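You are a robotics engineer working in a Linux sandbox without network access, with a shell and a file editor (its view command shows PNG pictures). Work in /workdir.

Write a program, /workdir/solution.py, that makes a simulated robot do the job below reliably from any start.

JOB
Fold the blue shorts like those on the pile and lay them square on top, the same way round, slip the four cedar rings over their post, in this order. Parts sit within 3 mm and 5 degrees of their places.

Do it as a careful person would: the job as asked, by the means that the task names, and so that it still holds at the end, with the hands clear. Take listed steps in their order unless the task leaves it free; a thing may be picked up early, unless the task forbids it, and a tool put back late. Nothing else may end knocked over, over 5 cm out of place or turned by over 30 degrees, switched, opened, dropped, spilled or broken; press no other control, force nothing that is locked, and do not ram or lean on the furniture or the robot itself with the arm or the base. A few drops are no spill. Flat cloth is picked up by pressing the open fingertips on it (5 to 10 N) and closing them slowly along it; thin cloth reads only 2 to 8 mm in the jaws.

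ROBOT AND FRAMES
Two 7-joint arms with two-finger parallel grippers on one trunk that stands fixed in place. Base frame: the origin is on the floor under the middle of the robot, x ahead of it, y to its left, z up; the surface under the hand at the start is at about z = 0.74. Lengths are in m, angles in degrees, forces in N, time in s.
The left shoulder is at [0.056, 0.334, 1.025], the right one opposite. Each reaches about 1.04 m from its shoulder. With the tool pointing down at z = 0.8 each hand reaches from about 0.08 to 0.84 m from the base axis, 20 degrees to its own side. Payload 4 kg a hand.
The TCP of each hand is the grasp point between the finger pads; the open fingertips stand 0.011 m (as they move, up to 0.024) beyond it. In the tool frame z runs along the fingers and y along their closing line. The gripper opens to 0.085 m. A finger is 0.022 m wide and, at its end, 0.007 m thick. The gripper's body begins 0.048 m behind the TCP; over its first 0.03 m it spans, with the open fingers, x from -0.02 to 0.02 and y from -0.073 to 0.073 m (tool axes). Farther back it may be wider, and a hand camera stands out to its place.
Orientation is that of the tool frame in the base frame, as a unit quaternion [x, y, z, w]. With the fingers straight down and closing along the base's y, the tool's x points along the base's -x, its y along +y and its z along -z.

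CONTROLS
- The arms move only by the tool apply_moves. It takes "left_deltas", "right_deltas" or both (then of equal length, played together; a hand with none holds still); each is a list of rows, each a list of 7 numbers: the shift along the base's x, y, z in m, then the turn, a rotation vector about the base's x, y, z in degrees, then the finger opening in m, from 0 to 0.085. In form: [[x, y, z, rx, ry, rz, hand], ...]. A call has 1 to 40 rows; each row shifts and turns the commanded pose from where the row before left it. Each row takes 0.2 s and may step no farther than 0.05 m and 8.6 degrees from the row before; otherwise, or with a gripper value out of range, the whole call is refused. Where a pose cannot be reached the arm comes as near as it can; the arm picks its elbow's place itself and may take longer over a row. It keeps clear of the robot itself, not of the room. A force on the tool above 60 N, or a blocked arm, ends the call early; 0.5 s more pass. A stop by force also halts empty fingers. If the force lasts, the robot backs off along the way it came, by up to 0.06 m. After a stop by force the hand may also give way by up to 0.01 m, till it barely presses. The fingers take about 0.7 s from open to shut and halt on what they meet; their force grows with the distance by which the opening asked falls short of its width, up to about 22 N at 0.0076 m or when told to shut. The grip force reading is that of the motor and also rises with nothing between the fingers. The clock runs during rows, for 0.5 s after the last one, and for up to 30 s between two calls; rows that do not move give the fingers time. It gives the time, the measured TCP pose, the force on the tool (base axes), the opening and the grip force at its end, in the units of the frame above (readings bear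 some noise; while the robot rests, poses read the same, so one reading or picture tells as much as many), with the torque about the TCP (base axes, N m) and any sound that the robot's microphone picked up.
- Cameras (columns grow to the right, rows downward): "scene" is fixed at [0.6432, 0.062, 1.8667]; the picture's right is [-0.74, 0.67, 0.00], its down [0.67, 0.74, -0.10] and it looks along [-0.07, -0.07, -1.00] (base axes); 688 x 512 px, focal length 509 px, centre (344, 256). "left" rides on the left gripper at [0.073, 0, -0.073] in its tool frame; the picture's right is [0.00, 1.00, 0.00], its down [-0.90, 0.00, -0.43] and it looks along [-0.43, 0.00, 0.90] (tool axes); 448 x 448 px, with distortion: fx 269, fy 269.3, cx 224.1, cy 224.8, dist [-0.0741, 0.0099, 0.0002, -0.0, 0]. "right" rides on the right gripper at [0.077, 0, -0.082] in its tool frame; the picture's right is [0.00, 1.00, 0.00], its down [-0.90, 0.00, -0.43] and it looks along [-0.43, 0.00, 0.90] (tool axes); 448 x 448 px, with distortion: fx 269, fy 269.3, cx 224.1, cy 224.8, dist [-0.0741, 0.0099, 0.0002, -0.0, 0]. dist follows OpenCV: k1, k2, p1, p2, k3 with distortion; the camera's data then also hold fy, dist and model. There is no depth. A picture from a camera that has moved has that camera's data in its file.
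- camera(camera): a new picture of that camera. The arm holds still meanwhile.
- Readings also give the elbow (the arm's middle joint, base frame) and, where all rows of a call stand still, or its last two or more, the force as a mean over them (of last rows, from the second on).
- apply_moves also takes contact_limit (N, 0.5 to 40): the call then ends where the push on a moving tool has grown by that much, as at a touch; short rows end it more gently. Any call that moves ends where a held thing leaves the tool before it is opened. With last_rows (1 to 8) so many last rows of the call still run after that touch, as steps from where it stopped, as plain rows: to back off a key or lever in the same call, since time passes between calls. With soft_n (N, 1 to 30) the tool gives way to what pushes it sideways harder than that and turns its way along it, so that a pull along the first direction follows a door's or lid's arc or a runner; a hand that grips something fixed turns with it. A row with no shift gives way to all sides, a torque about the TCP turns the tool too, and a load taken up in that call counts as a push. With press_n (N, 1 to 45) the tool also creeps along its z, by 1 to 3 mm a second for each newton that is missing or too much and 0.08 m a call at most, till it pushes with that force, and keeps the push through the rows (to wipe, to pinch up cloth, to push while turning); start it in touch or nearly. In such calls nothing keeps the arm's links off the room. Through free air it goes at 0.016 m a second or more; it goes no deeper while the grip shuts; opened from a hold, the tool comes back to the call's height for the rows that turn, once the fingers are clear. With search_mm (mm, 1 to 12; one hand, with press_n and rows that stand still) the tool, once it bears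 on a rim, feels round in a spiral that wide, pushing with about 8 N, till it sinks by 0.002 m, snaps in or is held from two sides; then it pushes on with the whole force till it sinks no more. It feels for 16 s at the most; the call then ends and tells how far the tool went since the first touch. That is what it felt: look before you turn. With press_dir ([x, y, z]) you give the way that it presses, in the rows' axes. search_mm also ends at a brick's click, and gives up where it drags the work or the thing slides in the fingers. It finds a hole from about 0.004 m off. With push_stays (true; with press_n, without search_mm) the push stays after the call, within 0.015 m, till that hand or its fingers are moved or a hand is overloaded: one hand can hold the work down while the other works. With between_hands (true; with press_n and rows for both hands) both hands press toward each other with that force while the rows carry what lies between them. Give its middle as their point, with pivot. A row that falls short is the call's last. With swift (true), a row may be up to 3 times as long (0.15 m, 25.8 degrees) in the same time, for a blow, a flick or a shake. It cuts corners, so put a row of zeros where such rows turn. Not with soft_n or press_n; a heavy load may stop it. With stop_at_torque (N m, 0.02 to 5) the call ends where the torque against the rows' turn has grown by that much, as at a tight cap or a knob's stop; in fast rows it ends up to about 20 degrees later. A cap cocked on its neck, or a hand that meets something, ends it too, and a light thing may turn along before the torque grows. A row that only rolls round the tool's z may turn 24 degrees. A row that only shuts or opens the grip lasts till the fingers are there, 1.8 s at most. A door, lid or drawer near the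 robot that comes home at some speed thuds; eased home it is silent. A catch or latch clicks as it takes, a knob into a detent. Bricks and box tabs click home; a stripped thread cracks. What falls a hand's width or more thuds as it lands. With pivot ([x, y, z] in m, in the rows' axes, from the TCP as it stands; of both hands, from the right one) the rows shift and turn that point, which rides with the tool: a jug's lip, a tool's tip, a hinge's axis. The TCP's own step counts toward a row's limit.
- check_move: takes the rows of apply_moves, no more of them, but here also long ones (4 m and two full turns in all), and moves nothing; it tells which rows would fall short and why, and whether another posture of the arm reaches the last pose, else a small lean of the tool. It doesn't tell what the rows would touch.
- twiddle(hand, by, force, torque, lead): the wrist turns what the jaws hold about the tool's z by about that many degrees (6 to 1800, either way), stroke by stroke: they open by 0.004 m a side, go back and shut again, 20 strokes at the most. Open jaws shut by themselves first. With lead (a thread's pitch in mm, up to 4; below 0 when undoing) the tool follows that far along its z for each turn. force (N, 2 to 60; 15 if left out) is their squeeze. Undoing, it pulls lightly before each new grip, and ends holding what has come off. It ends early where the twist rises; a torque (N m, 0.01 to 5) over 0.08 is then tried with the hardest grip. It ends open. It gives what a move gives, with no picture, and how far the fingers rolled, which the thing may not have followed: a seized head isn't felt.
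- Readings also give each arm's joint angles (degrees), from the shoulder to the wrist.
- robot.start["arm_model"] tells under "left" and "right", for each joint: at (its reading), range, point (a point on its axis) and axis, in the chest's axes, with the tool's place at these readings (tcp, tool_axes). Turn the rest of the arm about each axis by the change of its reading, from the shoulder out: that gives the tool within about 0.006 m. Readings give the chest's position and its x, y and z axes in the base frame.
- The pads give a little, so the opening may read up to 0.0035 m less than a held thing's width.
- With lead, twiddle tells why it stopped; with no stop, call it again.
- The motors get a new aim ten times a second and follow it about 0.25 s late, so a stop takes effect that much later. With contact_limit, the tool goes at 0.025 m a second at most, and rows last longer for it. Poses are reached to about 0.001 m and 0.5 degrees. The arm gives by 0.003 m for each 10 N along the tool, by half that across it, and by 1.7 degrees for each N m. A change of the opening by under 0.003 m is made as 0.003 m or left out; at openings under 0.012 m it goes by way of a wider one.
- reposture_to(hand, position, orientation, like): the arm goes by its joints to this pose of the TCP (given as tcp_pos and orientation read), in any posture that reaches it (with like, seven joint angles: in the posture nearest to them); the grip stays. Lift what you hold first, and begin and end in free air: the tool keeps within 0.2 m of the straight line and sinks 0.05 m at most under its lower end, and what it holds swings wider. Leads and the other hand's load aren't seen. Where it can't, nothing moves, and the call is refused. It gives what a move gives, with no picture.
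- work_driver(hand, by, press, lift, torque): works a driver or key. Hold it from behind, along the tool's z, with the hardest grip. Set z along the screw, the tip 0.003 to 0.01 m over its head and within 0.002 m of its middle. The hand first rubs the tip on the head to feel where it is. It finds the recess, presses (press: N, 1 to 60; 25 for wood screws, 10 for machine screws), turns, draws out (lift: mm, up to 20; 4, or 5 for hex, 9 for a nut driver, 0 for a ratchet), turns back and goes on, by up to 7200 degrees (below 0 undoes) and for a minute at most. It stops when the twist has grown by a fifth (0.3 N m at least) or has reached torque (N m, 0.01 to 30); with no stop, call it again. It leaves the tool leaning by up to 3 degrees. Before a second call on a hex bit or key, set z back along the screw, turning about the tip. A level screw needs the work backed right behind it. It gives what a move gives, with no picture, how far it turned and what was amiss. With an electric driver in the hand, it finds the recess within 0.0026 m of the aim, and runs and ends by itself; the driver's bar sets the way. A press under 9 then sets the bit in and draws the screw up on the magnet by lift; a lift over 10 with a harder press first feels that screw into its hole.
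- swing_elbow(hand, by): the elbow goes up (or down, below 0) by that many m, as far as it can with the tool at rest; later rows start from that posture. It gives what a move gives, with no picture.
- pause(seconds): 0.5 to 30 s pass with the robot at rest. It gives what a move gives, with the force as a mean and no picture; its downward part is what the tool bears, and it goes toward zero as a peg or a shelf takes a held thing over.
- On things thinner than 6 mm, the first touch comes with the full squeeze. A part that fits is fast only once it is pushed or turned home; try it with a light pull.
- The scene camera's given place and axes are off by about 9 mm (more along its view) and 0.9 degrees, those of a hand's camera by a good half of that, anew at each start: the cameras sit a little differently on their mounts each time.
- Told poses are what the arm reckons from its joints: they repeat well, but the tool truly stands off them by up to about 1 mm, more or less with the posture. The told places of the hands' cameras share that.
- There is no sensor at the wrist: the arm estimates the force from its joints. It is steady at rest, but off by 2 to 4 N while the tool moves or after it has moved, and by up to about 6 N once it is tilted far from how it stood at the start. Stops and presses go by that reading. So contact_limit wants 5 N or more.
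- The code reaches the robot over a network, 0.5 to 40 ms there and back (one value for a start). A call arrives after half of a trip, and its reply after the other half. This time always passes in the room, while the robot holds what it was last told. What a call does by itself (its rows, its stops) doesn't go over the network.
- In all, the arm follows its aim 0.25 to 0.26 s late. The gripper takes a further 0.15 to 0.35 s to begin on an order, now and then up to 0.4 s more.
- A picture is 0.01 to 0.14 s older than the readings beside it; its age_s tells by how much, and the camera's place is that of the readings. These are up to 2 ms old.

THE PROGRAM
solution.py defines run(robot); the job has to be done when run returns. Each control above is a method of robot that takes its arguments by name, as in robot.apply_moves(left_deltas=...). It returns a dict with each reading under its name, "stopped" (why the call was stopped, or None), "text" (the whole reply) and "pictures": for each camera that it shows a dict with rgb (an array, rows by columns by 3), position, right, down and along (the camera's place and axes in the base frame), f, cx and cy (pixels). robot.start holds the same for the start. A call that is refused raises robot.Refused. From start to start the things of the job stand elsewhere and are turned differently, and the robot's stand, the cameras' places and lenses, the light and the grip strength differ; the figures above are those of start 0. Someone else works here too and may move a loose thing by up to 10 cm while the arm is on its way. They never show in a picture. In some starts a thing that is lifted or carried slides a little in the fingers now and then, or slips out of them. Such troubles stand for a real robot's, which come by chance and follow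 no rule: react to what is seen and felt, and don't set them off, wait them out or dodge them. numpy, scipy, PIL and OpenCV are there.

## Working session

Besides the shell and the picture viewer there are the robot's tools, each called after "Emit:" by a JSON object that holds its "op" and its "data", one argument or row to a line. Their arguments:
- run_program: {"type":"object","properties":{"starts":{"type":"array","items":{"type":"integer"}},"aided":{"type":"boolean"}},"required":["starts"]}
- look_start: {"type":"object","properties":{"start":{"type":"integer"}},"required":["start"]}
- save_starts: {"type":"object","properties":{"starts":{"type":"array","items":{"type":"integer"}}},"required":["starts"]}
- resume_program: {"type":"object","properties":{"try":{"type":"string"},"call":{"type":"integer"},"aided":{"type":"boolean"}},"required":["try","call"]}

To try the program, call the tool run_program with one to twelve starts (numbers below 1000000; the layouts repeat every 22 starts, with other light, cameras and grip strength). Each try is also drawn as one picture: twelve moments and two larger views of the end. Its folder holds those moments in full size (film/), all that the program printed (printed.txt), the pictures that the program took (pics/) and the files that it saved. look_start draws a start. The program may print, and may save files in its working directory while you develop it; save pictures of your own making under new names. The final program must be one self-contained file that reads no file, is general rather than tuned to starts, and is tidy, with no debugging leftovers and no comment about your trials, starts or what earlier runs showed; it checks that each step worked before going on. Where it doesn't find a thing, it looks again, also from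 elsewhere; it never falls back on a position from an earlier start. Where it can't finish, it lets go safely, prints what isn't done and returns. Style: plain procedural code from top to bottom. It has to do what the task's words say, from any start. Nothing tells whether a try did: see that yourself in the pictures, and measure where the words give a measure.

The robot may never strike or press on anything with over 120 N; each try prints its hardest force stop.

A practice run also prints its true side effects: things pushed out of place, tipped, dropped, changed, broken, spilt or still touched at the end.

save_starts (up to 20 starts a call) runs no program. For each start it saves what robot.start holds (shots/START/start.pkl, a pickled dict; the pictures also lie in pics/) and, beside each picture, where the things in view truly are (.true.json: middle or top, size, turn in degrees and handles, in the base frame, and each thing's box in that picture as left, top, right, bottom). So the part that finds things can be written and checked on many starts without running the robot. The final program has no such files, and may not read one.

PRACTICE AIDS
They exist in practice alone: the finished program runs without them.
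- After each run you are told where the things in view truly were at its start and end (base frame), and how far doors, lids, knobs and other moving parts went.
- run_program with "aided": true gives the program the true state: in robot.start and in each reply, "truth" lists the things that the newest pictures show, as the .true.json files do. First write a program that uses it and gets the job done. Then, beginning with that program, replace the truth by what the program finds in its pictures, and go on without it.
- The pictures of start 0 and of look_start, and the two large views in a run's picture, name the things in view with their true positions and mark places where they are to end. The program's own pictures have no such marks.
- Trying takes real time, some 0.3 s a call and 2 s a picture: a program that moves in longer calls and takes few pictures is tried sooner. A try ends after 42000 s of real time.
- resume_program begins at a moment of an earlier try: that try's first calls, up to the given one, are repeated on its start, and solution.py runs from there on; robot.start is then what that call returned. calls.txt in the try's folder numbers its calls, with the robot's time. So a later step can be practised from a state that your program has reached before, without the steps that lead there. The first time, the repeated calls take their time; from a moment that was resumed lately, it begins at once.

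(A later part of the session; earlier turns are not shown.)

View /workdir/v/a.png

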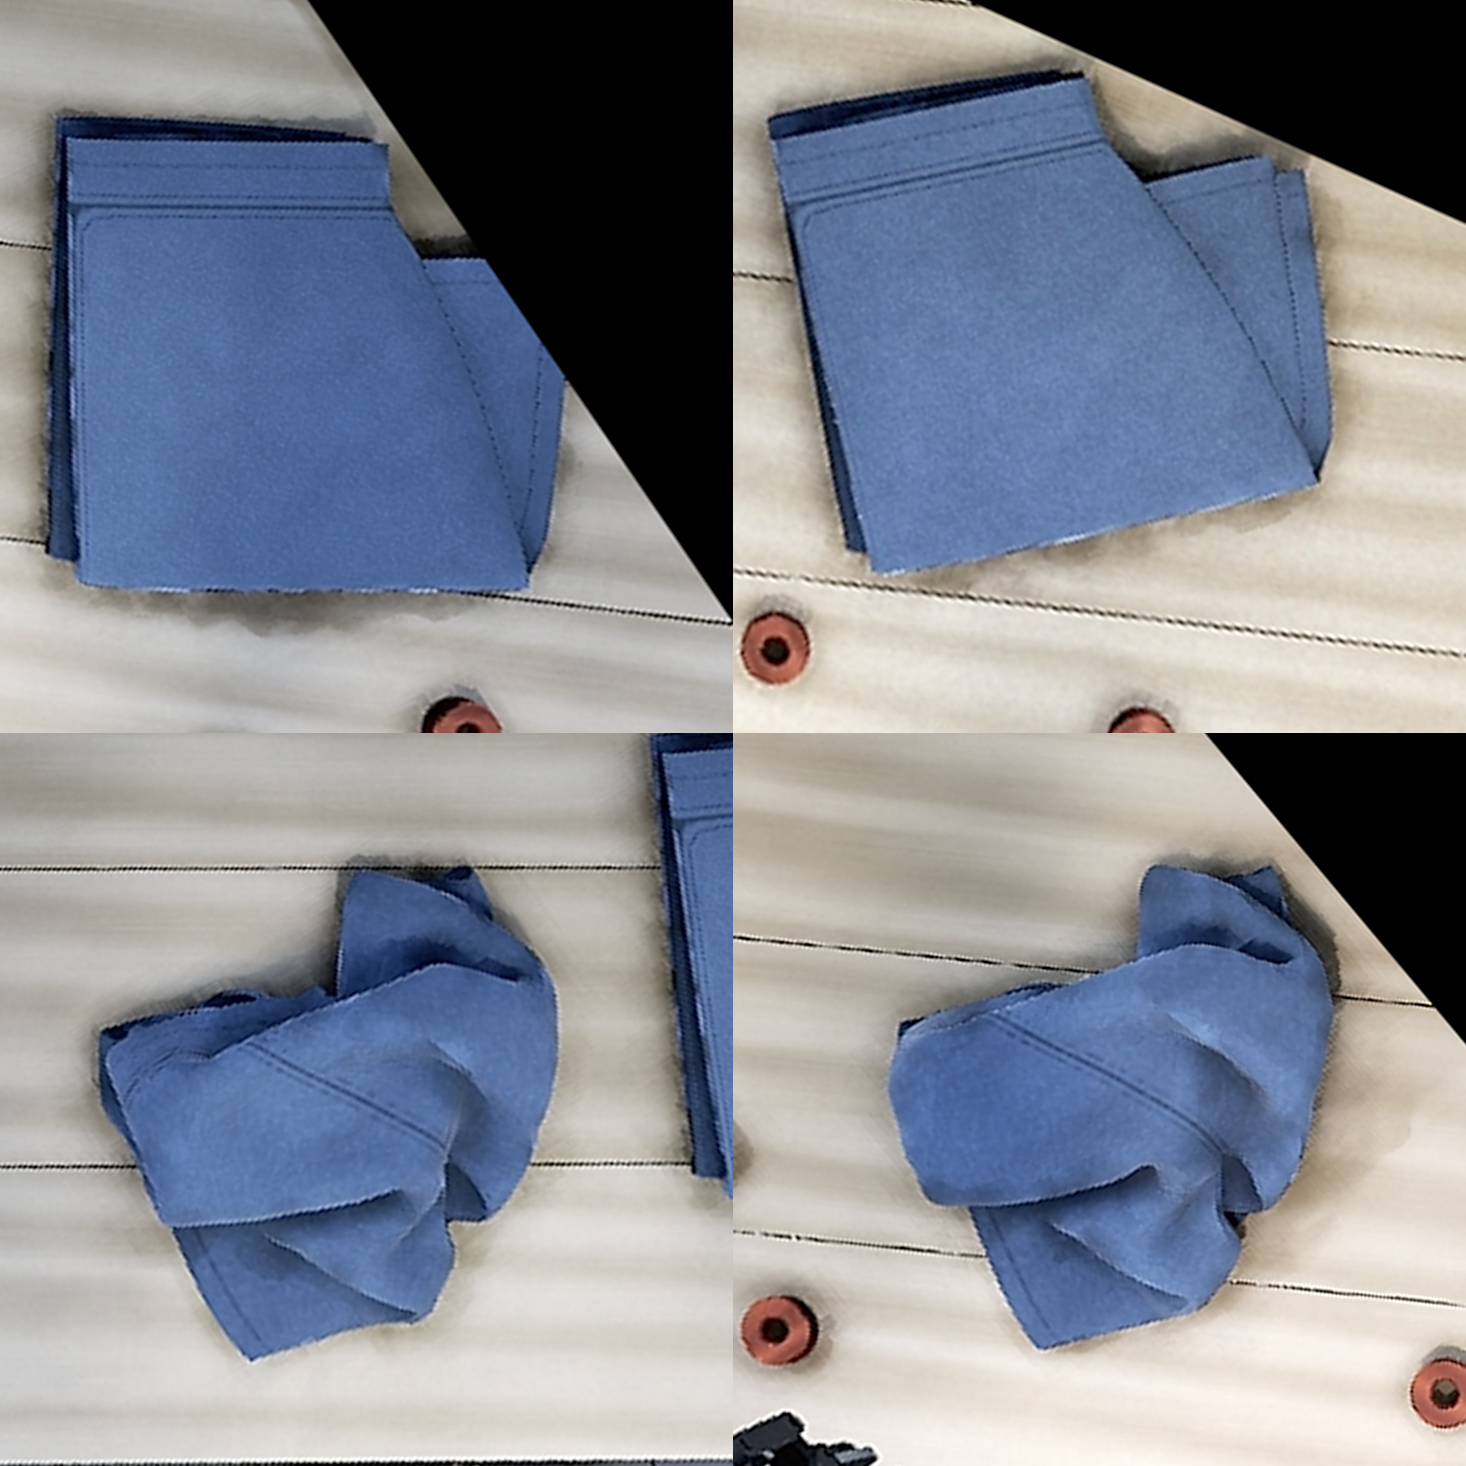

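Emit:
{"op": "look_start", "data": {
  "start": 21
}}

```text
time_s: 0.0
left_tcp_pos: [0.4469, 0.3094, 1.0958]
left_orientation: [0.0, 1.0, 0.003, 0.0]
left_force: [0.0, 0.0, 0.0]
left_torque: [0.0, 0.0, 0.0]
left_finger_gap: 0.0851
left_finger_force: 0.1
left_joint angles: [-32.6, 15.3, -47.4, 84.7, 11.5, 85.0, 165.3]
left_elbow: [0.1457, 0.3941, 1.432]
right_tcp_pos: [0.4578, -0.0449, 0.9969]
right_orientation: [0.0, 1.0, 0.0, 0.0]
right_force: [0.0, 0.0, 0.0]
right_torque: [0.0, 0.0, 0.0]
right_finger_gap: 0.0851
right_finger_force: 0.1
right_joint angles: [24.6, 28.0, -17.4, 80.2, 8.5, 73.0, 137.4]
right_elbow: [0.241, -0.254, 1.3969]
chest position: [-0.0002, -0.0002, 1.0247]
chest axes: [[1.0, 0.0, 0.0], [0.0, 1.0, 0.0], [0.0, 0.0, 1.0]]
pictures: runs/003_start21/pics/000_scene.png, runs/003_start21/pics/000_right.png, runs/003_start21/pics/000_left.png
```

View /workdir/runs/003_start21/pics/000_scene.png

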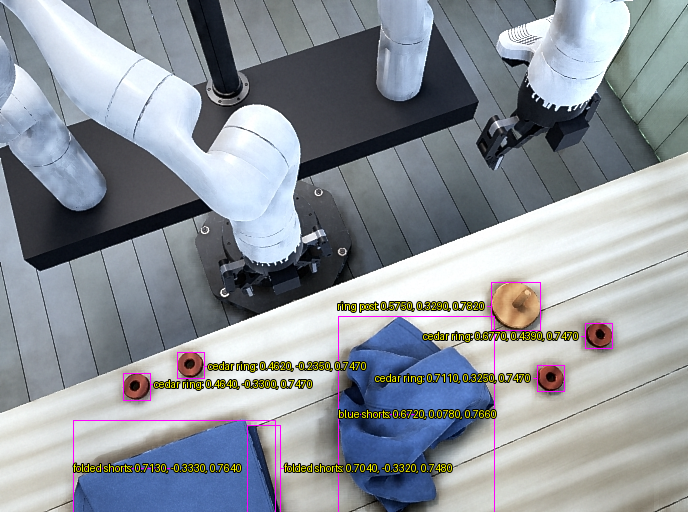

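```bash
cd /workdir; ls -R runs | head -30; cat > solution.py <<'E'
import numpy as np, time, os, sys
def run(robot):
    t=time.time()
    print([m for m in dir(robot) if not m.startswith('_')])
    print(robot.start.get('truth'))
    def go(L=None,R=None):
        kw={}
        n=1
        for h,T in (('left',L),('right',R)):
            if T is not None:
                d=np.array(T)-np.array(st[0][h+'_tcp_pos']); n=max(n,int(np.ceil(np.linalg.norm(d)/.045)))
        for h,T in (('left',L),('right',R)):
            if T is not None:
                d=np.array(T)-np.array(st[0][h+'_tcp_pos'])
                kw[h+'_deltas']=[[*map(float,d/n),0,0,0,.085]]*n
        t=time.time()
        st[0]=robot.apply_moves(**kw)
        print(time.time()-t, st[0]['text'], list(st[0]['pictures']) if 'pictures' in st[0] else None)
    st=[robot.start]
    go(R=[.68,-.33,1.02],L=[.62,.08,1.02])
    for c in ('left','right'):
        t=time.time();r=robot.camera(camera=c);print(time.time()-t,r.keys(),r.get('truth'))
    go(R=[.66,-.33,.88],L=[.55,.33,.90])
    for c in ('left','right','scene'):
        t=time.time();r=robot.camera(camera=c);print(time.time()-t)
    go(R=[.72,-.40,.86],L=[.70,.33,.86])
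    for c in ('left','right'):
        t=time.time();r=robot.camera(camera=c);print(time.time()-t)
E
```

```text
runs:
003_start21

runs/003_start21:
pics

runs/003_start21/pics:
000_left.json
000_left.png
000_right.json
000_right.png
000_scene.json
000_scene.png
```

Emit:
{"op": "run_program", "data": {
  "starts": [21],
  "aided": true
}}

```text
start 21: the program ran to its end; ended at 8 s after 10 calls; force stops 0; side effects: none; picture: runs/004_start21/film.png
truly, at the start (base frame, m): blue shorts middle [0.672, 0.078, 0.766], its own corners (two of the hem, then the upper outer ends) [[0.707, 0.151, 0.741], [0.698, -0.025, 0.741], [0.669, 0.089, 0.761], [0.699, 0.096, 0.768]], the middle of its top edge [0.719, 0.145, 0.764], 21% lying open; ring post middle [0.575, 0.329, 0.782], turned -21.0 degrees; cedar ring middle [0.711, 0.325, 0.747], turned 113.0 degrees; cedar ring middle [0.677, 0.439, 0.747], turned -47.0 degrees; cedar ring middle [0.462, -0.235, 0.747], turned 173.0 degrees; cedar ring middle [0.464, -0.33, 0.747], turned 139.0 degrees; folded shorts middle [0.713, -0.333, 0.764], turned -92.0 degrees; folded shorts middle [0.704, -0.332, 0.748], turned -94.0 degrees
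truly, at the end (base frame, m): blue shorts middle [0.672, 0.078, 0.766], its own corners (two of the hem, then the upper outer ends) [[0.707, 0.151, 0.741], [0.698, -0.025, 0.741], [0.669, 0.089, 0.761], [0.699, 0.096, 0.768]], the middle of its top edge [0.719, 0.145, 0.764], 21% lying open; ring post middle [0.639, 0.315, 0.782], turned -21.0 degrees; cedar ring middle [0.711, 0.325, 0.747], turned 113.0 degrees; cedar ring middle [0.677, 0.439, 0.747], turned -47.0 degrees; cedar ring middle [0.462, -0.235, 0.747], turned 173.0 degrees; cedar ring middle [0.464, -0.33, 0.747], turned 139.0 degrees; folded shorts middle [0.713, -0.333, 0.764], turned -92.0 degrees; folded shorts middle [0.704, -0.332, 0.748], turned -94.0 degrees
g', 'centre': [0.677, 0.439, 0.747], 'size': [0.042, 0.042, 0.015], 'yaw': -47.0, 'tilt': 0, 'foot_top_z': [0.74, 0.755]}, {'name': 'cedar ring', 'centre': [0.462, -0.235, 0.747], 'size': [0.042, 0.042, 0.015], 'yaw': 173.0, 'tilt': 0, 'foot_top_z': [0.74, 0.755]}, {'name': 'cedar ring', 'centre': [0.464, -0.33, 0.747], 'size': [0.042, 0.042, 0.015], 'yaw': 139.0, 'tilt': 0, 'foot_top_z': [0.74, 0.755]}, {'name': 'folded shorts', 'centre': [0.713, -0.333, 0.764], 'size': [0.317, 0.278, 0.016], 'yaw': -92.0, 'tilt': 0, 'foot_top_z': [0.756, 0.772]}, {'name': 'folded shorts', 'centre': [0.704, -0.332, 0.748], 'size': [0.317, 0.278, 0.016], 'yaw': -94.0, 'tilt': 0, 'foot_top_z': [0.737, 0.758]}]
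4.325897932052612 time_s: 5.9
left_tcp_pos: [0.55, 0.3287, 0.8991]
left_orientation: [0.001, 1.0, 0.003, 0.0]
left_force: [-0.9, -0.2, 0.9]
left_torque: [-0.06, -0.1, -0.06]
left_finger_gap: 0.0851
left_finger_force: 0.0
left_joint angles: [-24.4, 39.3, -41.2, 89.4, 28.5, 62.2, 156.1]
left_elbow: [0.297, 0.4449, 1.353]
right_tcp_pos: [0.6602, -0.331, 0.88]
right_orientation: [0.0, 1.0, 0.0, 0.0]
right_force: [-0.2, 0.9, 1.4]
right_torque: [-0.2, 0.0, 0.22]
right_finger_gap: 0.0851
right_finger_force: 0.0
right_joint angles: [-8.9, 49.0, -18.7, 64.6, 15.1, 68.7, 170.7]
right_elbow: [0.372, -0.3849, 1.3019]
left joints allow a turn about the tool's z of: [50.0, -360.0]
right joints allow a turn about the tool's z of: [360.0, -20.0]
chest position: [-0.0002, -0.0002, 1.0247]
chest axes: [[1.0, 0.0, 0.0], [0.0, 1.0, 0.0], [0.0, 0.0, 1.0]] []
1.2354063987731934
0.6501398086547852
0.802337646484375
3.592662811279297 time_s: 8.1
left_tcp_pos: [0.6996, 0.3309, 0.8606]
left_orientation: [0.001, 1.0, 0.003, 0.0]
left_force: [-0.6, -1.2, -0.4]
left_torque: [0.09, 0.08, -0.03]
left_finger_gap: 0.0851
left_finger_force: 0.1
left_joint angles: [-13.5, 59.1, -36.8, 53.4, 32.3, 75.8, 163.7]
left_elbow: [0.408, 0.4201, 1.2441]
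right_tcp_pos: [0.7194, -0.3991, 0.86]
right_orientation: [0.0, 1.0, 0.0, 0.0]
right_force: [-0.9, 0.2, 0.4]
right_torque: [0.11, -0.13, -0.02]
right_finger_gap: 0.0851
right_finger_force: 0.1
right_joint angles: [-15.0, 61.0, -27.9, 45.0, 24.7, 78.2, 175.2]
right_elbow: [0.413, -0.431, 1.2312]
left joints allow a turn about the tool's z of: [20.0, -360.0]
right joints allow a turn about the tool's z of: [360.0, 0.0]
chest position: [-0.0002, -0.0002, 1.0247]
chest axes: [[1.0, 0.0, 0.0], [0.0, 1.0, 0.0], [0.0, 0.0, 1.0]] []
0.892031192779541
0.6770565509796143
```

```bash
cd /workdir; ls -R runs/004_start21; cat runs/004_start21/calls.txt; head -c 1500 runs/004_start21/printed.txt; cat > mont.py <<'E'
import sys,glob
from PIL import Image, ImageDraw
import numpy as np
def mont(files,out,cols=4,h=448,gamma=1):
    ims=[]
    for f in files:
        im=Image.open(f).convert('RGB'); im=im.resize((int(im.width*h/im.height),h),Image.LANCZOS)
        ImageDraw.Draw(im).text((3,3),f.split('/')[-1],fill='red'); ims.append(im)
    w=max(i.width for i in ims); rows=(len(ims)+cols-1)//cols
    M=Image.new('RGB',(w*min(cols,len(ims)),h*rows))
    for k,i in enumerate(ims): M.paste(i,(w*(k%cols),h*(k//cols)))
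    M.save(out)
if __name__=='__main__':
    mont(sys.argv[3:],'/workdir/v/a.png',int(sys.argv[1]),int(sys.argv[2]))
E
python3 mont.py 3 600 runs/004_start21/pics/*[1-9]_left.png runs/004_start21/pics/*[1-9]_right.png
```

```text
runs/004_start21:
calls.txt
film
film.png
pics
printed.txt
solution.py

runs/004_start21/film:
00_0s.png
01_0s.png
02_6s.png
03_6s.png
04_6s.png
05_6s.png
06_6s.png
07_6s.png
08_6s.png
09_6s.png
10_8s.png
11_8s.png

runs/004_start21/pics:
000_left.json
000_left.png
000_right.json
000_right.png
000_scene.json
000_scene.png
002_left.json
002_left.png
003_right.json
003_right.png
006_left.json
006_left.png
007_right.json
007_right.png
008_scene.json
008_scene.png
010_left.json
010_left.png
011_right.json
011_right.png
1 3.1 s apply_moves
2 3.1 s camera
3 3.2 s camera
4 5.9 s apply_moves
5 5.9 s camera
6 6.0 s camera
7 6.0 s camera
8 8.1 s apply_moves
9 8.1 s camera
10 8.2 s camera
['Refused', 'start']
[{'name': 'blue shorts', 'centre': [0.672, 0.078, 0.766], 'corners': [[0.517, 0.129, 0.751], [0.657, -0.038, 0.772], [0.814, -0.007, 0.745], [0.715, 0.217, 0.75]], 'top_z': 0.82, 'own_corners': [[0.707, 0.151, 0.741], [0.698, -0.025, 0.741], [0.669, 0.089, 0.761], [0.699, 0.096, 0.768]], 'lies_open': 0.21, 'neck': [0.719, 0.145, 0.764]}, {'name': 'ring post', 'centre': [0.575, 0.329, 0.782], 'size': [0.084, 0.084, 0.085], 'yaw': -21.0, 'tilt': 0, 'foot_top_z': [0.74, 0.825]}, {'name': 'cedar ring', 'centre': [0.711, 0.325, 0.747], 'size': [0.042, 0.042, 0.015], 'yaw': 113.0, 'tilt': 0, 'foot_top_z': [0.74, 0.755]}, {'name': 'cedar ring', 'centre': [0.677, 0.439, 0.747], 'size': [0.042, 0.042, 0.015], 'yaw': -47.0, 'tilt': 0, 'foot_top_z': [0.74, 0.755]}, {'name': 'cedar ring', 'centre': [0.462, -0.235, 0.747], 'size': [0.042, 0.042, 0.015], 'yaw': 173.0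, 'tilt': 0, 'foot_top_z': [0.74, 0.755]}, {'name': 'cedar ring', 'centre': [0.464, -0.33, 0.747], 'size': [0.042, 0.042, 0.015], 'yaw': 139.0, 'tilt': 0, 'foot_top_z': [0.74, 0.755]}, {'name': 'folded shorts', 'centre': [0.713, -0.333, 0.764], 'size': [0.317, 0.278, 0.016], 'yaw': -92.0, 'tilt': 0, 'foot_top_z': [0.756, 0.772]}, {'name': 'folded shorts', 'centre': [0.704, -0.332, 0.748], 'size': [0.317, 0.278, 0.016], 'yaw': -94.0, 'tilt': 0, 'foot_top_z': [0.737, 0.758]}]
5.787049770355225 time_s: 3.1
left_tcp_pos: [0.6201, 0.0809, 1.0211]
left_orientation: [0.0, 1.0, 0.003, 0.001]
left_force: [-0.7, 1.1,
```

View /workdir/v/a.png

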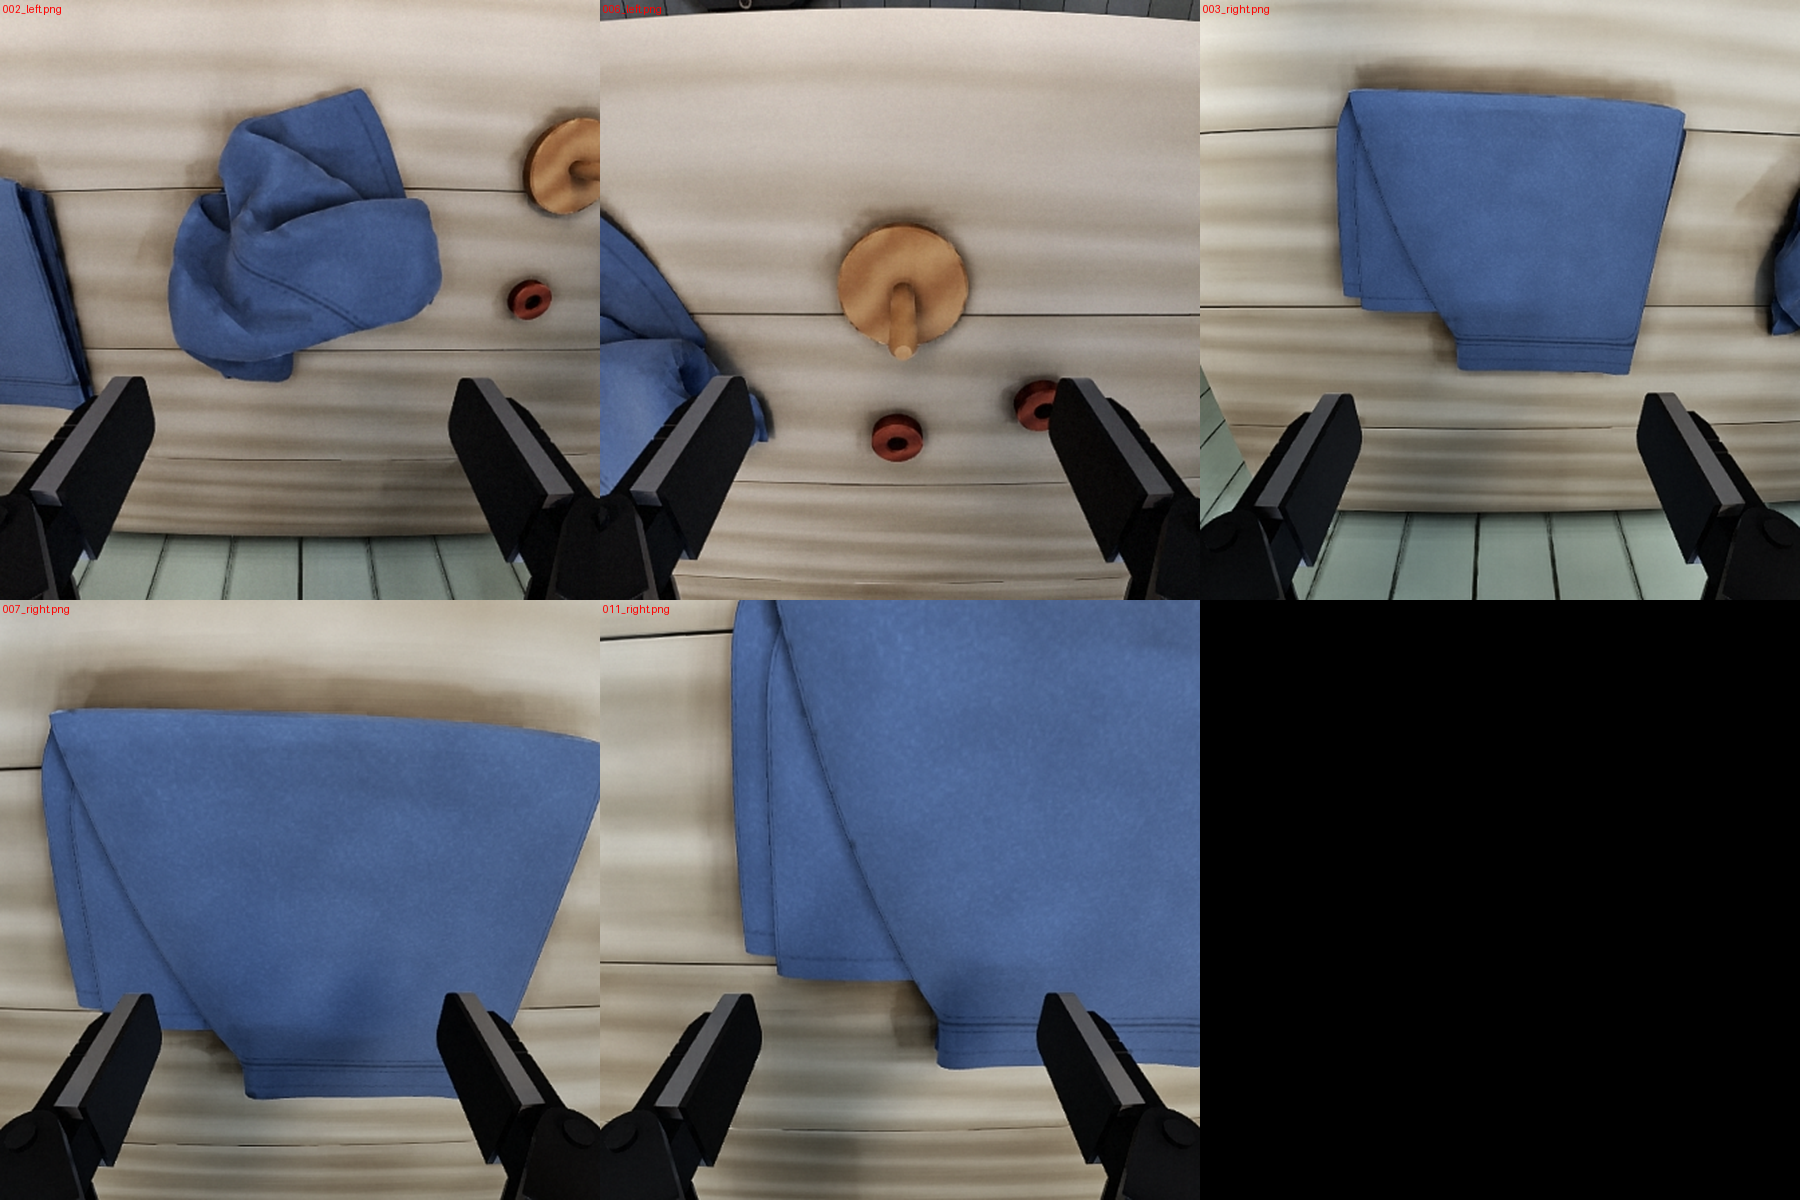

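View /workdir/runs/004_start21/film.png

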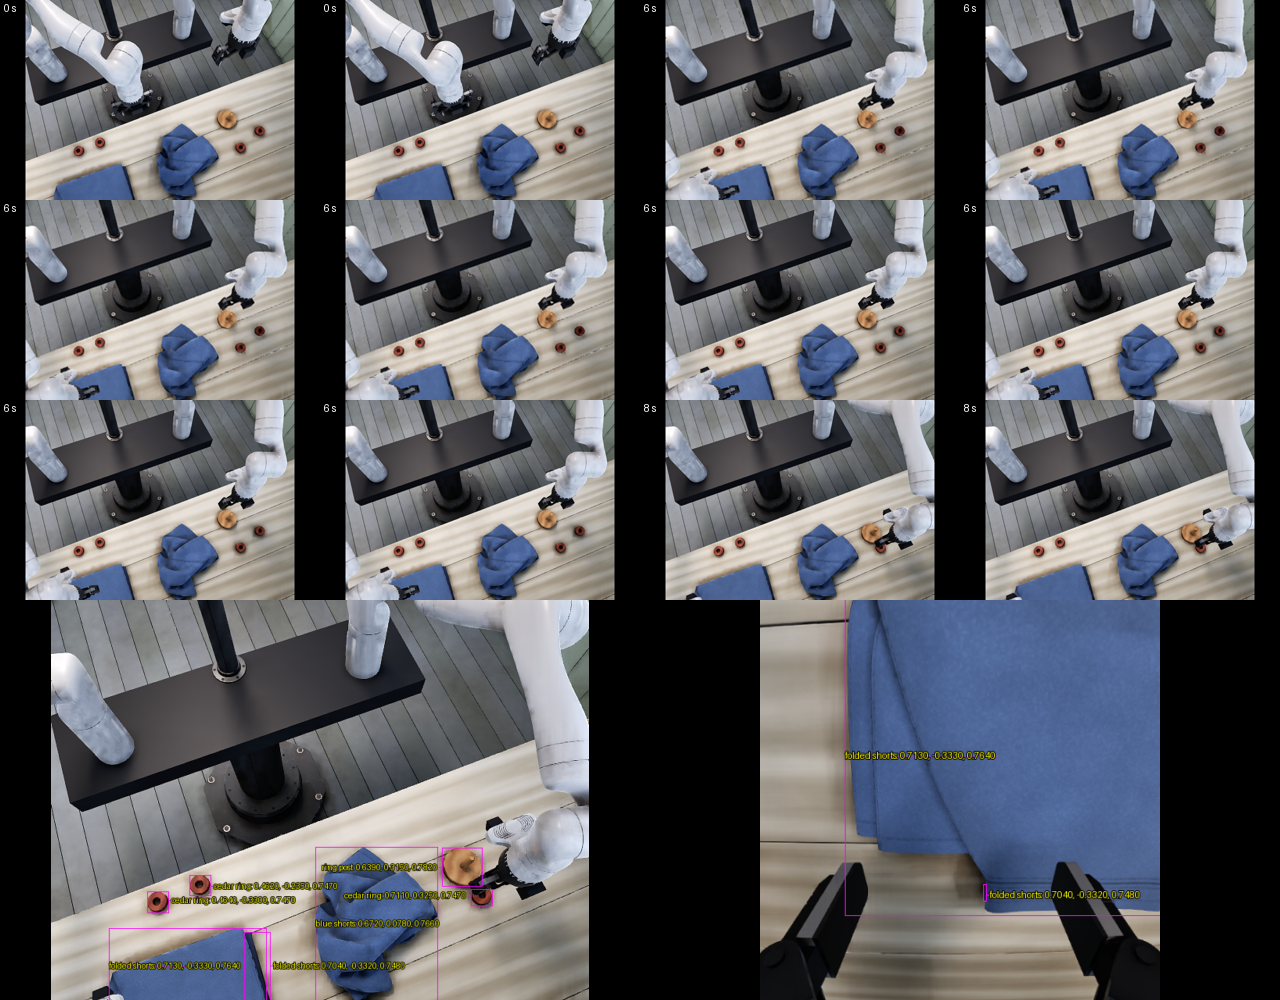

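```bash
cd /workdir; mkdir -p src; cat > src/base0.py <<'E'
import numpy as np, time, cv2
from scipy.spatial.transform import Rotation as Rot
S={}
def init(robot):
    S['robot']=robot; S['r']=robot.start
    S['grip']={h:(0.085 if robot.start[h+'_finger_gap']>.08 else (0.0 if robot.start[h+'_finger_gap']<.015 else robot.start[h+'_finger_gap'])) for h in ('left','right')}
    S['t0']=time.time()
def pos(h): return np.array(S['r'][h+'_tcp_pos'])
def rot(h): return Rot.from_quat(S['r'][h+'_orientation'])
def tool(z,x):
    z=np.array(z,float); z/=np.linalg.norm(z); x=np.array(x,float); x=x-z*(x@z); x/=np.linalg.norm(x)
    return Rot.from_matrix(np.stack([x,np.cross(z,x),z],1))
def down(yaw=0): return Rot.from_euler('z',yaw,degrees=True)*tool([0,0,-1],[-1,0,0])
def status(tag=''):
    r=S['r']
    print(f"[{tag}] t={r['time_s']} real={time.time()-S['t0']:.0f} stop={r.get('stopped')}")
    for h in ('left','right'):
        print('   ',h,r[h+'_tcp_pos'],'F',r[h+'_force'],'gap',r[h+'_finger_gap'],'gf',r[h+'_finger_force'],'q',r[h+'_joint angles'])
    extra=[l for l in r['text'].split('\n') if not l.startswith(('left_','right_','chest','time_s'))]
    if extra: print('    ',extra)
def path(ways,step=.04,turn=8.,**kw):
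    # ways: {hand:[(pos,rot,grip) ...]} equal lengths
    cur={h:(pos(h),rot(h),S['grip'][h]) for h in ways}
    rows={h:[] for h in ways}
    for k in range(len(next(iter(ways.values())))):
        n=1; tg={}
        for h in ways:
            w=list(ways[h][k])+[None]*4
            p=cur[h][0] if w[0] is None else np.array(w[0],float); R=cur[h][1] if w[1] is None else w[1]; g=cur[h][2] if w[2] is None else w[2]
            dv=(R*cur[h][1].inv()).as_rotvec(degrees=True)
            n=max(n,int(np.ceil(np.linalg.norm(p-cur[h][0])/step)),int(np.ceil(np.linalg.norm(dv)/turn)),w[3] or 1)
            tg[h]=(p,R,g,dv)
        for h in ways:
            p,R,g,dv=tg[h]
            for i in range(n):
                rows[h].append([*map(float,(p-cur[h][0])/n),*map(float,dv/n),float(cur[h][2]+(g-cur[h][2])*(i+1)/n)])
            cur[h]=(p,R,g)
    N=len(next(iter(rows.values())))
    for a in range(0,N,40):
        S['r']=S['robot'].apply_moves(**{h+'_deltas':[[*r[:6],min(max(r[6],0),.085)] for r in rows[h][a:a+40]] for h in ways},**kw)
        for h in ways: S['grip'][h]=min(max(rows[h][a:a+40][-1][6],0),.085)
        if S['r'].get('stopped'): break
    return S['r']
def go(h,p=None,R=None,g=None,n=None,**kw): return path({h:[(p,R,g,n)]},**kw)
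def cam(c):
    r=S['robot'].camera(camera=c); S['truth']=r.get('truth'); return r['pictures'][c]
def shorts():
    for t in S.get('truth') or []:
        if t['name']=='blue shorts': return t
def tell():
    t=shorts()
    if t: print('   TRUTH',{k:t.get(k) for k in ('own_corners','neck','lies_open','top_z','corners')})
def look_at(eye,target,up):
    # tool pose so that the camera at eye looks at target; picture's up along 'up'
    a=np.array(target,float)-eye; a/=np.linalg.norm(a); d=-np.array(up,float); d-=a*(d@a); d/=np.linalg.norm(d); r=np.cross(d,a)
    C=np.stack([r,d,a],1); Ct=np.array([[0,1,0],[-.902,0,-.432],[-.432,0,.902]]).T
    R=Rot.from_matrix(C@np.linalg.inv(Ct))
    return np.array(eye)-R.apply([.075,0,-.078]),R
E
cat > mk.sh <<'E'
#!/bin/bash
cat "$@" > /workdir/solution.py
E
chmod +x mk.sh
cat > src/e1.py <<'E'
def run(robot):
    init(robot); cam('scene'); t=shorts(); tell()
    c=np.array(t['corners'][0]); m=np.array(t['centre'])
    u=(m-c); u[2]=0; u/=np.linalg.norm(u)
    p=c+u*.03
    go('right',[p[0],p[1],.80],down(-10),.05); status('above'); cam('right')
    go('right',[p[0],p[1],.74],contact_limit=6); status('touch')
    go('right',None,None,0.0,n=10,press_n=7); status('pinched'); cam('right')
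    go('right',pos('right')+[0,0,.2]); status('lift');cam('scene');tell();cam('right')
    go('right',pos('right')+[0.05,-.05,.25]); status('lift');cam('scene');tell()
    P,R=look_at(np.array([.55,.55,1.15]),[.6,0,1.1],[0,0,-1])
    path({'right':[([.6,-.02,1.48],Rot.from_euler('y',-40,degrees=True)*down(-10))],'left':[(P,R)]}); status('lift');cam('scene');tell();cam('left')
    robot.pause(seconds=2); cam('left');tell();cam('right')
E
./mk.sh src/base0.py src/e1.py
```

```text
(no output)
```

Emit:
{"op": "run_program", "data": {
  "starts": [11],
  "aided": true
}}

```text
start 11: the program ran to its end; ended at 22 s after 17 calls; force stops 0; side effects: garden shorts is still touched; picture: runs/005_start11/film.png
truly, at the start (base frame, m): blue shorts middle [0.687, -0.011, 0.766], its own corners (two of the hem, then the upper outer ends) [[0.717, 0.064, 0.741], [0.719, -0.112, 0.741], [0.683, 0.0, 0.761], [0.713, 0.009, 0.768]], the middle of its top edge [0.73, 0.059, 0.764], 21% lying open; ring post middle [0.757, 0.383, 0.782], turned -147.0 degrees; cedar ring middle [0.489, 0.225, 0.747], turned -121.0 degrees; cedar ring middle [0.625, 0.481, 0.747], turned -3.0 degrees; cedar ring middle [0.537, -0.319, 0.747], turned -75.0 degrees; cedar ring middle [0.492, -0.492, 0.747], turned 117.0 degrees
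truly, at the end (base frame, m): blue shorts middle [0.666, -0.01, 0.853], its own corners (two of the hem, then the upper outer ends) [[0.59, 0.066, 0.967], [0.715, -0.113, 0.742], [0.67, 0.006, 0.742], [0.629, 0.021, 0.744]], the middle of its top edge [0.682, 0.068, 0.741], 16% lying open; ring post middle [0.757, 0.383, 0.782], turned -147.0 degrees; cedar ring middle [0.489, 0.225, 0.747], turned -121.0 degrees; cedar ring middle [0.625, 0.481, 0.747], turned -3.0 degrees; cedar ring middle [0.537, -0.319, 0.747], turned -75.0 degrees; cedar ring middle [0.492, -0.492, 0.747], turned 117.0 degrees
5, -0.2, 0.2] gap 0.0852 gf 0.0 q [-8.3, 19.2, -26.8, 85.0, 8.7, 77.8, 161.0]
    right [0.5583, 0.0221, 0.9633] F [-0.4, -1.1, 0.2] gap 0.0064 gf 6.4 q [25.1, 47.7, -25.5, 52.9, 18.8, 82.7, 124.7]
     ["right joints allow a turn about the tool's z of: [330.0, -60.0]"]
   TRUTH {'own_corners': [[0.539, 0.077, 0.801], [0.719, -0.112, 0.741], [0.671, 0.005, 0.742], [0.643, 0.033, 0.753]], 'neck': [0.679, 0.061, 0.742], 'lies_open': 0.22, 'top_z': 0.957, 'corners': [[0.534, 0.083, 0.812], [0.679, -0.124, 0.752], [0.833, -0.087, 0.746], [0.73, 0.129, 0.764]]}
[lift] t=18.0 real=223 stop=None
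    left [0.4824, 0.2492, 1.0489] F [-0.7, -0.1, 0.2] gap 0.0852 gf 0.0 q [-8.4, 19.2, -26.8, 85.0, 8.7, 77.8, 161.0]
    right [0.5871, -0.0068, 1.1099] F [-1.2, -0.7, -1.5] gap 0.0064 gf 6.1 q [30.8, 53.7, -7.4, 9.2, 6.8, 117.1, 137.9]
     ['right hand out of reach, approached as far as the arm can: row 5 (row 5: joint 6 at its end (1 is at the shoulder); short by 0.033 m and 0.0 degrees)', "right joints allow a turn about the tool's z of: [310.0, -30.0]"]
   TRUTH {'own_corners': [[0.581, 0.066, 0.949], [0.718, -0.112, 0.742], [0.671, 0.006, 0.742], [0.638, 0.023, 0.745]], 'neck': [0.68, 0.061, 0.741], 'lies_open': 0.17, 'top_z': 1.104, 'corners': [[0.557, -0.013, 0.893], [0.724, -0.126, 0.741], [0.831, -0.089, 0.744], [0.678, 0.132, 0.746]]}
[lift] t=18.9 real=237 stop=None
    left [0.4879, 0.2646, 1.0585] F [-0.8, 0.2, 0.5] gap 0.0852 gf 0.0 q [-14.8, 16.4, -28.3, 87.2, 5.1, 73.9, 172.5]
    right [0.5871, -0.008, 1.1292] F [-1.0, -0.2, -1.3] gap 0.0064 gf 5.7 q [31.4, 53.2, -6.7, 6.2, 7.5, 118.6, 138.5]
     ['right hand out of reach, approached as far as the arm can: row 1 (row 1: joint 6 at its end (1 is at the shoulder); short by 0.009 m and 1.0 degrees)', "left joints allow a turn about the tool's z of: [50.0, -360.0]", "right joints allow a turn about the tool's z of: [310.0, -30.0]"]
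   TRUTH {'own_corners': [[0.595, 0.068, 0.967], [0.715, -0.113, 0.742], [0.67, 0.006, 0.742], [0.629, 0.021, 0.744]], 'neck': [0.682, 0.068, 0.741], 'lies_open': 0.16, 'top_z': 1.123, 'corners': [[0.553, -0.021, 0.767], [0.721, -0.127, 0.741], [0.827, -0.094, 0.744], [0.669, 0.132, 0.751]]}
   TRUTH {'own_corners': [[0.59, 0.066, 0.967], [0.715, -0.113, 0.742], [0.67, 0.006, 0.742], [0.629, 0.021, 0.744]], 'neck': [0.682, 0.068, 0.741], 'lies_open': 0.16, 'top_z': 1.123, 'corners': [[0.552, -0.022, 0.766], [0.721, -0.127, 0.741], [0.827, -0.094, 0.744], [0.669, 0.132, 0.751]]}
```

```bash
cd /workdir; d=$(ls -d runs/* | tail -1); cat $d/printed.txt; python3 mont.py 4 448 $(ls $d/pics/*.png | tail -n +5)
```

```text
   TRUTH {'own_corners': [[0.717, 0.064, 0.741], [0.719, -0.112, 0.741], [0.683, 0.0, 0.761], [0.713, 0.009, 0.768]], 'neck': [0.73, 0.059, 0.764], 'lies_open': 0.21, 'top_z': 0.82, 'corners': [[0.529, 0.03, 0.751], [0.678, -0.127, 0.772], [0.833, -0.087, 0.745], [0.721, 0.131, 0.75]]}
[above] t=3.1 real=7 stop=None
    left [0.4824, 0.2492, 1.0489] F [0.0, 0.7, -0.9] gap 0.0852 gf 0.0 q [-8.4, 19.2, -26.8, 85.0, 8.7, 77.8, 161.0]
    right [0.5573, 0.0223, 0.8003] F [0.0, -0.3, 0.6] gap 0.05 gf 0.0 q [25.1, 56.3, -22.2, 66.4, 21.3, 61.1, 121.7]
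     ["right joints allow a turn about the tool's z of: [340.0, -70.0]"]
[touch] t=5.6 real=26 stop=stopped in row 2 (right hand): the force on the tool changed by as much as was asked; the commanded pose now lies on the row's line, as far along as the tool got
    left [0.4823, 0.2491, 1.049] F [-0.5, 0.1, -0.4] gap 0.0852 gf 0.0 q [-8.3, 19.2, -26.8, 85.0, 8.7, 77.8, 161.0]
    right [0.559, 0.023, 0.765] F [-1.2, -0.7, 3.3] gap 0.05 gf 0.8 q [25.4, 59.4, -21.5, 66.9, 22.4, 57.7, 121.0]
     ["right joints allow a turn about the tool's z of: [340.0, -70.0]", "stopped in row 2 (right hand): the force on the tool changed by as much as was asked; the commanded pose now lies on the row's line, as far along as the tool got"]
[pinched] t=13.4 real=156 stop=None
    left [0.4822, 0.2491, 1.049] F [-0.6, 0.1, -0.3] gap 0.0852 gf 0.0 q [-8.3, 19.2, -26.8, 85.0, 8.7, 77.8, 161.0]
    right [0.5598, 0.0236, 0.7685] F [-1.1, -1.1, 7.6] gap 0.0076 gf 8.1 q [25.1, 58.9, -21.7, 67.5, 22.4, 57.1, 120.9]
     ["right joints allow a turn about the tool's z of: [340.0, -70.0]"]
[lift] t=15.7 real=191 stop=None
    left [0.4824, 0.2491, 1.049] F [-0.5, -0.2, 0.2] gap 0.0852 gf 0.0 q [-8.3, 19.2, -26.8, 85.0, 8.7, 77.8, 161.0]
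    right [0.5583, 0.0221, 0.9633] F [-0.4, -1.1, 0.2] gap 0.0064 gf 6.4 q [25.1, 47.7, -25.5, 52.9, 18.8, 82.7, 124.7]
     ["right joints allow a turn about the tool's z of: [330.0, -60.0]"]
   TRUTH {'own_corners': [[0.539, 0.077, 0.801], [0.719, -0.112, 0.741], [0.671, 0.005, 0.742], [0.643, 0.033, 0.753]], 'neck': [0.679, 0.061, 0.742], 'lies_open': 0.22, 'top_z': 0.957, 'corners': [[0.534, 0.083, 0.812], [0.679, -0.124, 0.752], [0.833, -0.087, 0.746], [0.73, 0.129, 0.764]]}
[lift] t=18.0 real=223 stop=None
    left [0.4824, 0.2492, 1.0489] F [-0.7, -0.1, 0.2] gap 0.0852 gf 0.0 q [-8.4, 19.2, -26.8, 85.0, 8.7, 77.8, 161.0]
    right [0.5871, -0.0068, 1.1099] F [-1.2, -0.7, -1.5] gap 0.0064 gf 6.1 q [30.8, 53.7, -7.4, 9.2, 6.8, 117.1, 137.9]
     ['right hand out of reach, approached as far as the arm can: row 5 (row 5: joint 6 at its end (1 is at the shoulder); short by 0.033 m and 0.0 degrees)', "right joints allow a turn about the tool's z of: [310.0, -30.0]"]
   TRUTH {'own_corners': [[0.581, 0.066, 0.949], [0.718, -0.112, 0.742], [0.671, 0.006, 0.742], [0.638, 0.023, 0.745]], 'neck': [0.68, 0.061, 0.741], 'lies_open': 0.17, 'top_z': 1.104, 'corners': [[0.557, -0.013, 0.893], [0.724, -0.126, 0.741], [0.831, -0.089, 0.744], [0.678, 0.132, 0.746]]}
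[lift] t=18.9 real=237 stop=None
    left [0.4879, 0.2646, 1.0585] F [-0.8, 0.2, 0.5] gap 0.0852 gf 0.0 q [-14.8, 16.4, -28.3, 87.2, 5.1, 73.9, 172.5]
    right [0.5871, -0.008, 1.1292] F [-1.0, -0.2, -1.3] gap 0.0064 gf 5.7 q [31.4, 53.2, -6.7, 6.2, 7.5, 118.6, 138.5]
     ['right hand out of reach, approached as far as the arm can: row 1 (row 1: joint 6 at its end (1 is at the shoulder); short by 0.009 m and 1.0 degrees)', "left joints allow a turn about the tool's z of: [50.0, -360.0]", "right joints allow a turn about the tool's z of: [310.0, -30.0]"]
   TRUTH {'own_corners': [[0.595, 0.068, 0.967], [0.715, -0.113, 0.742], [0.67, 0.006, 0.742], [0.629, 0.021, 0.744]], 'neck': [0.682, 0.068, 0.741], 'lies_open': 0.16, 'top_z': 1.123, 'corners': [[0.553, -0.021, 0.767], [0.721, -0.127, 0.741], [0.827, -0.094, 0.744], [0.669, 0.132, 0.751]]}
   TRUTH {'own_corners': [[0.59, 0.066, 0.967], [0.715, -0.113, 0.742], [0.67, 0.006, 0.742], [0.629, 0.021, 0.744]], 'neck': [0.682, 0.068, 0.741], 'lies_open': 0.16, 'top_z': 1.123, 'corners': [[0.552, -0.022, 0.766], [0.721, -0.127, 0.741], [0.827, -0.094, 0.744], [0.669, 0.132, 0.751]]}
```

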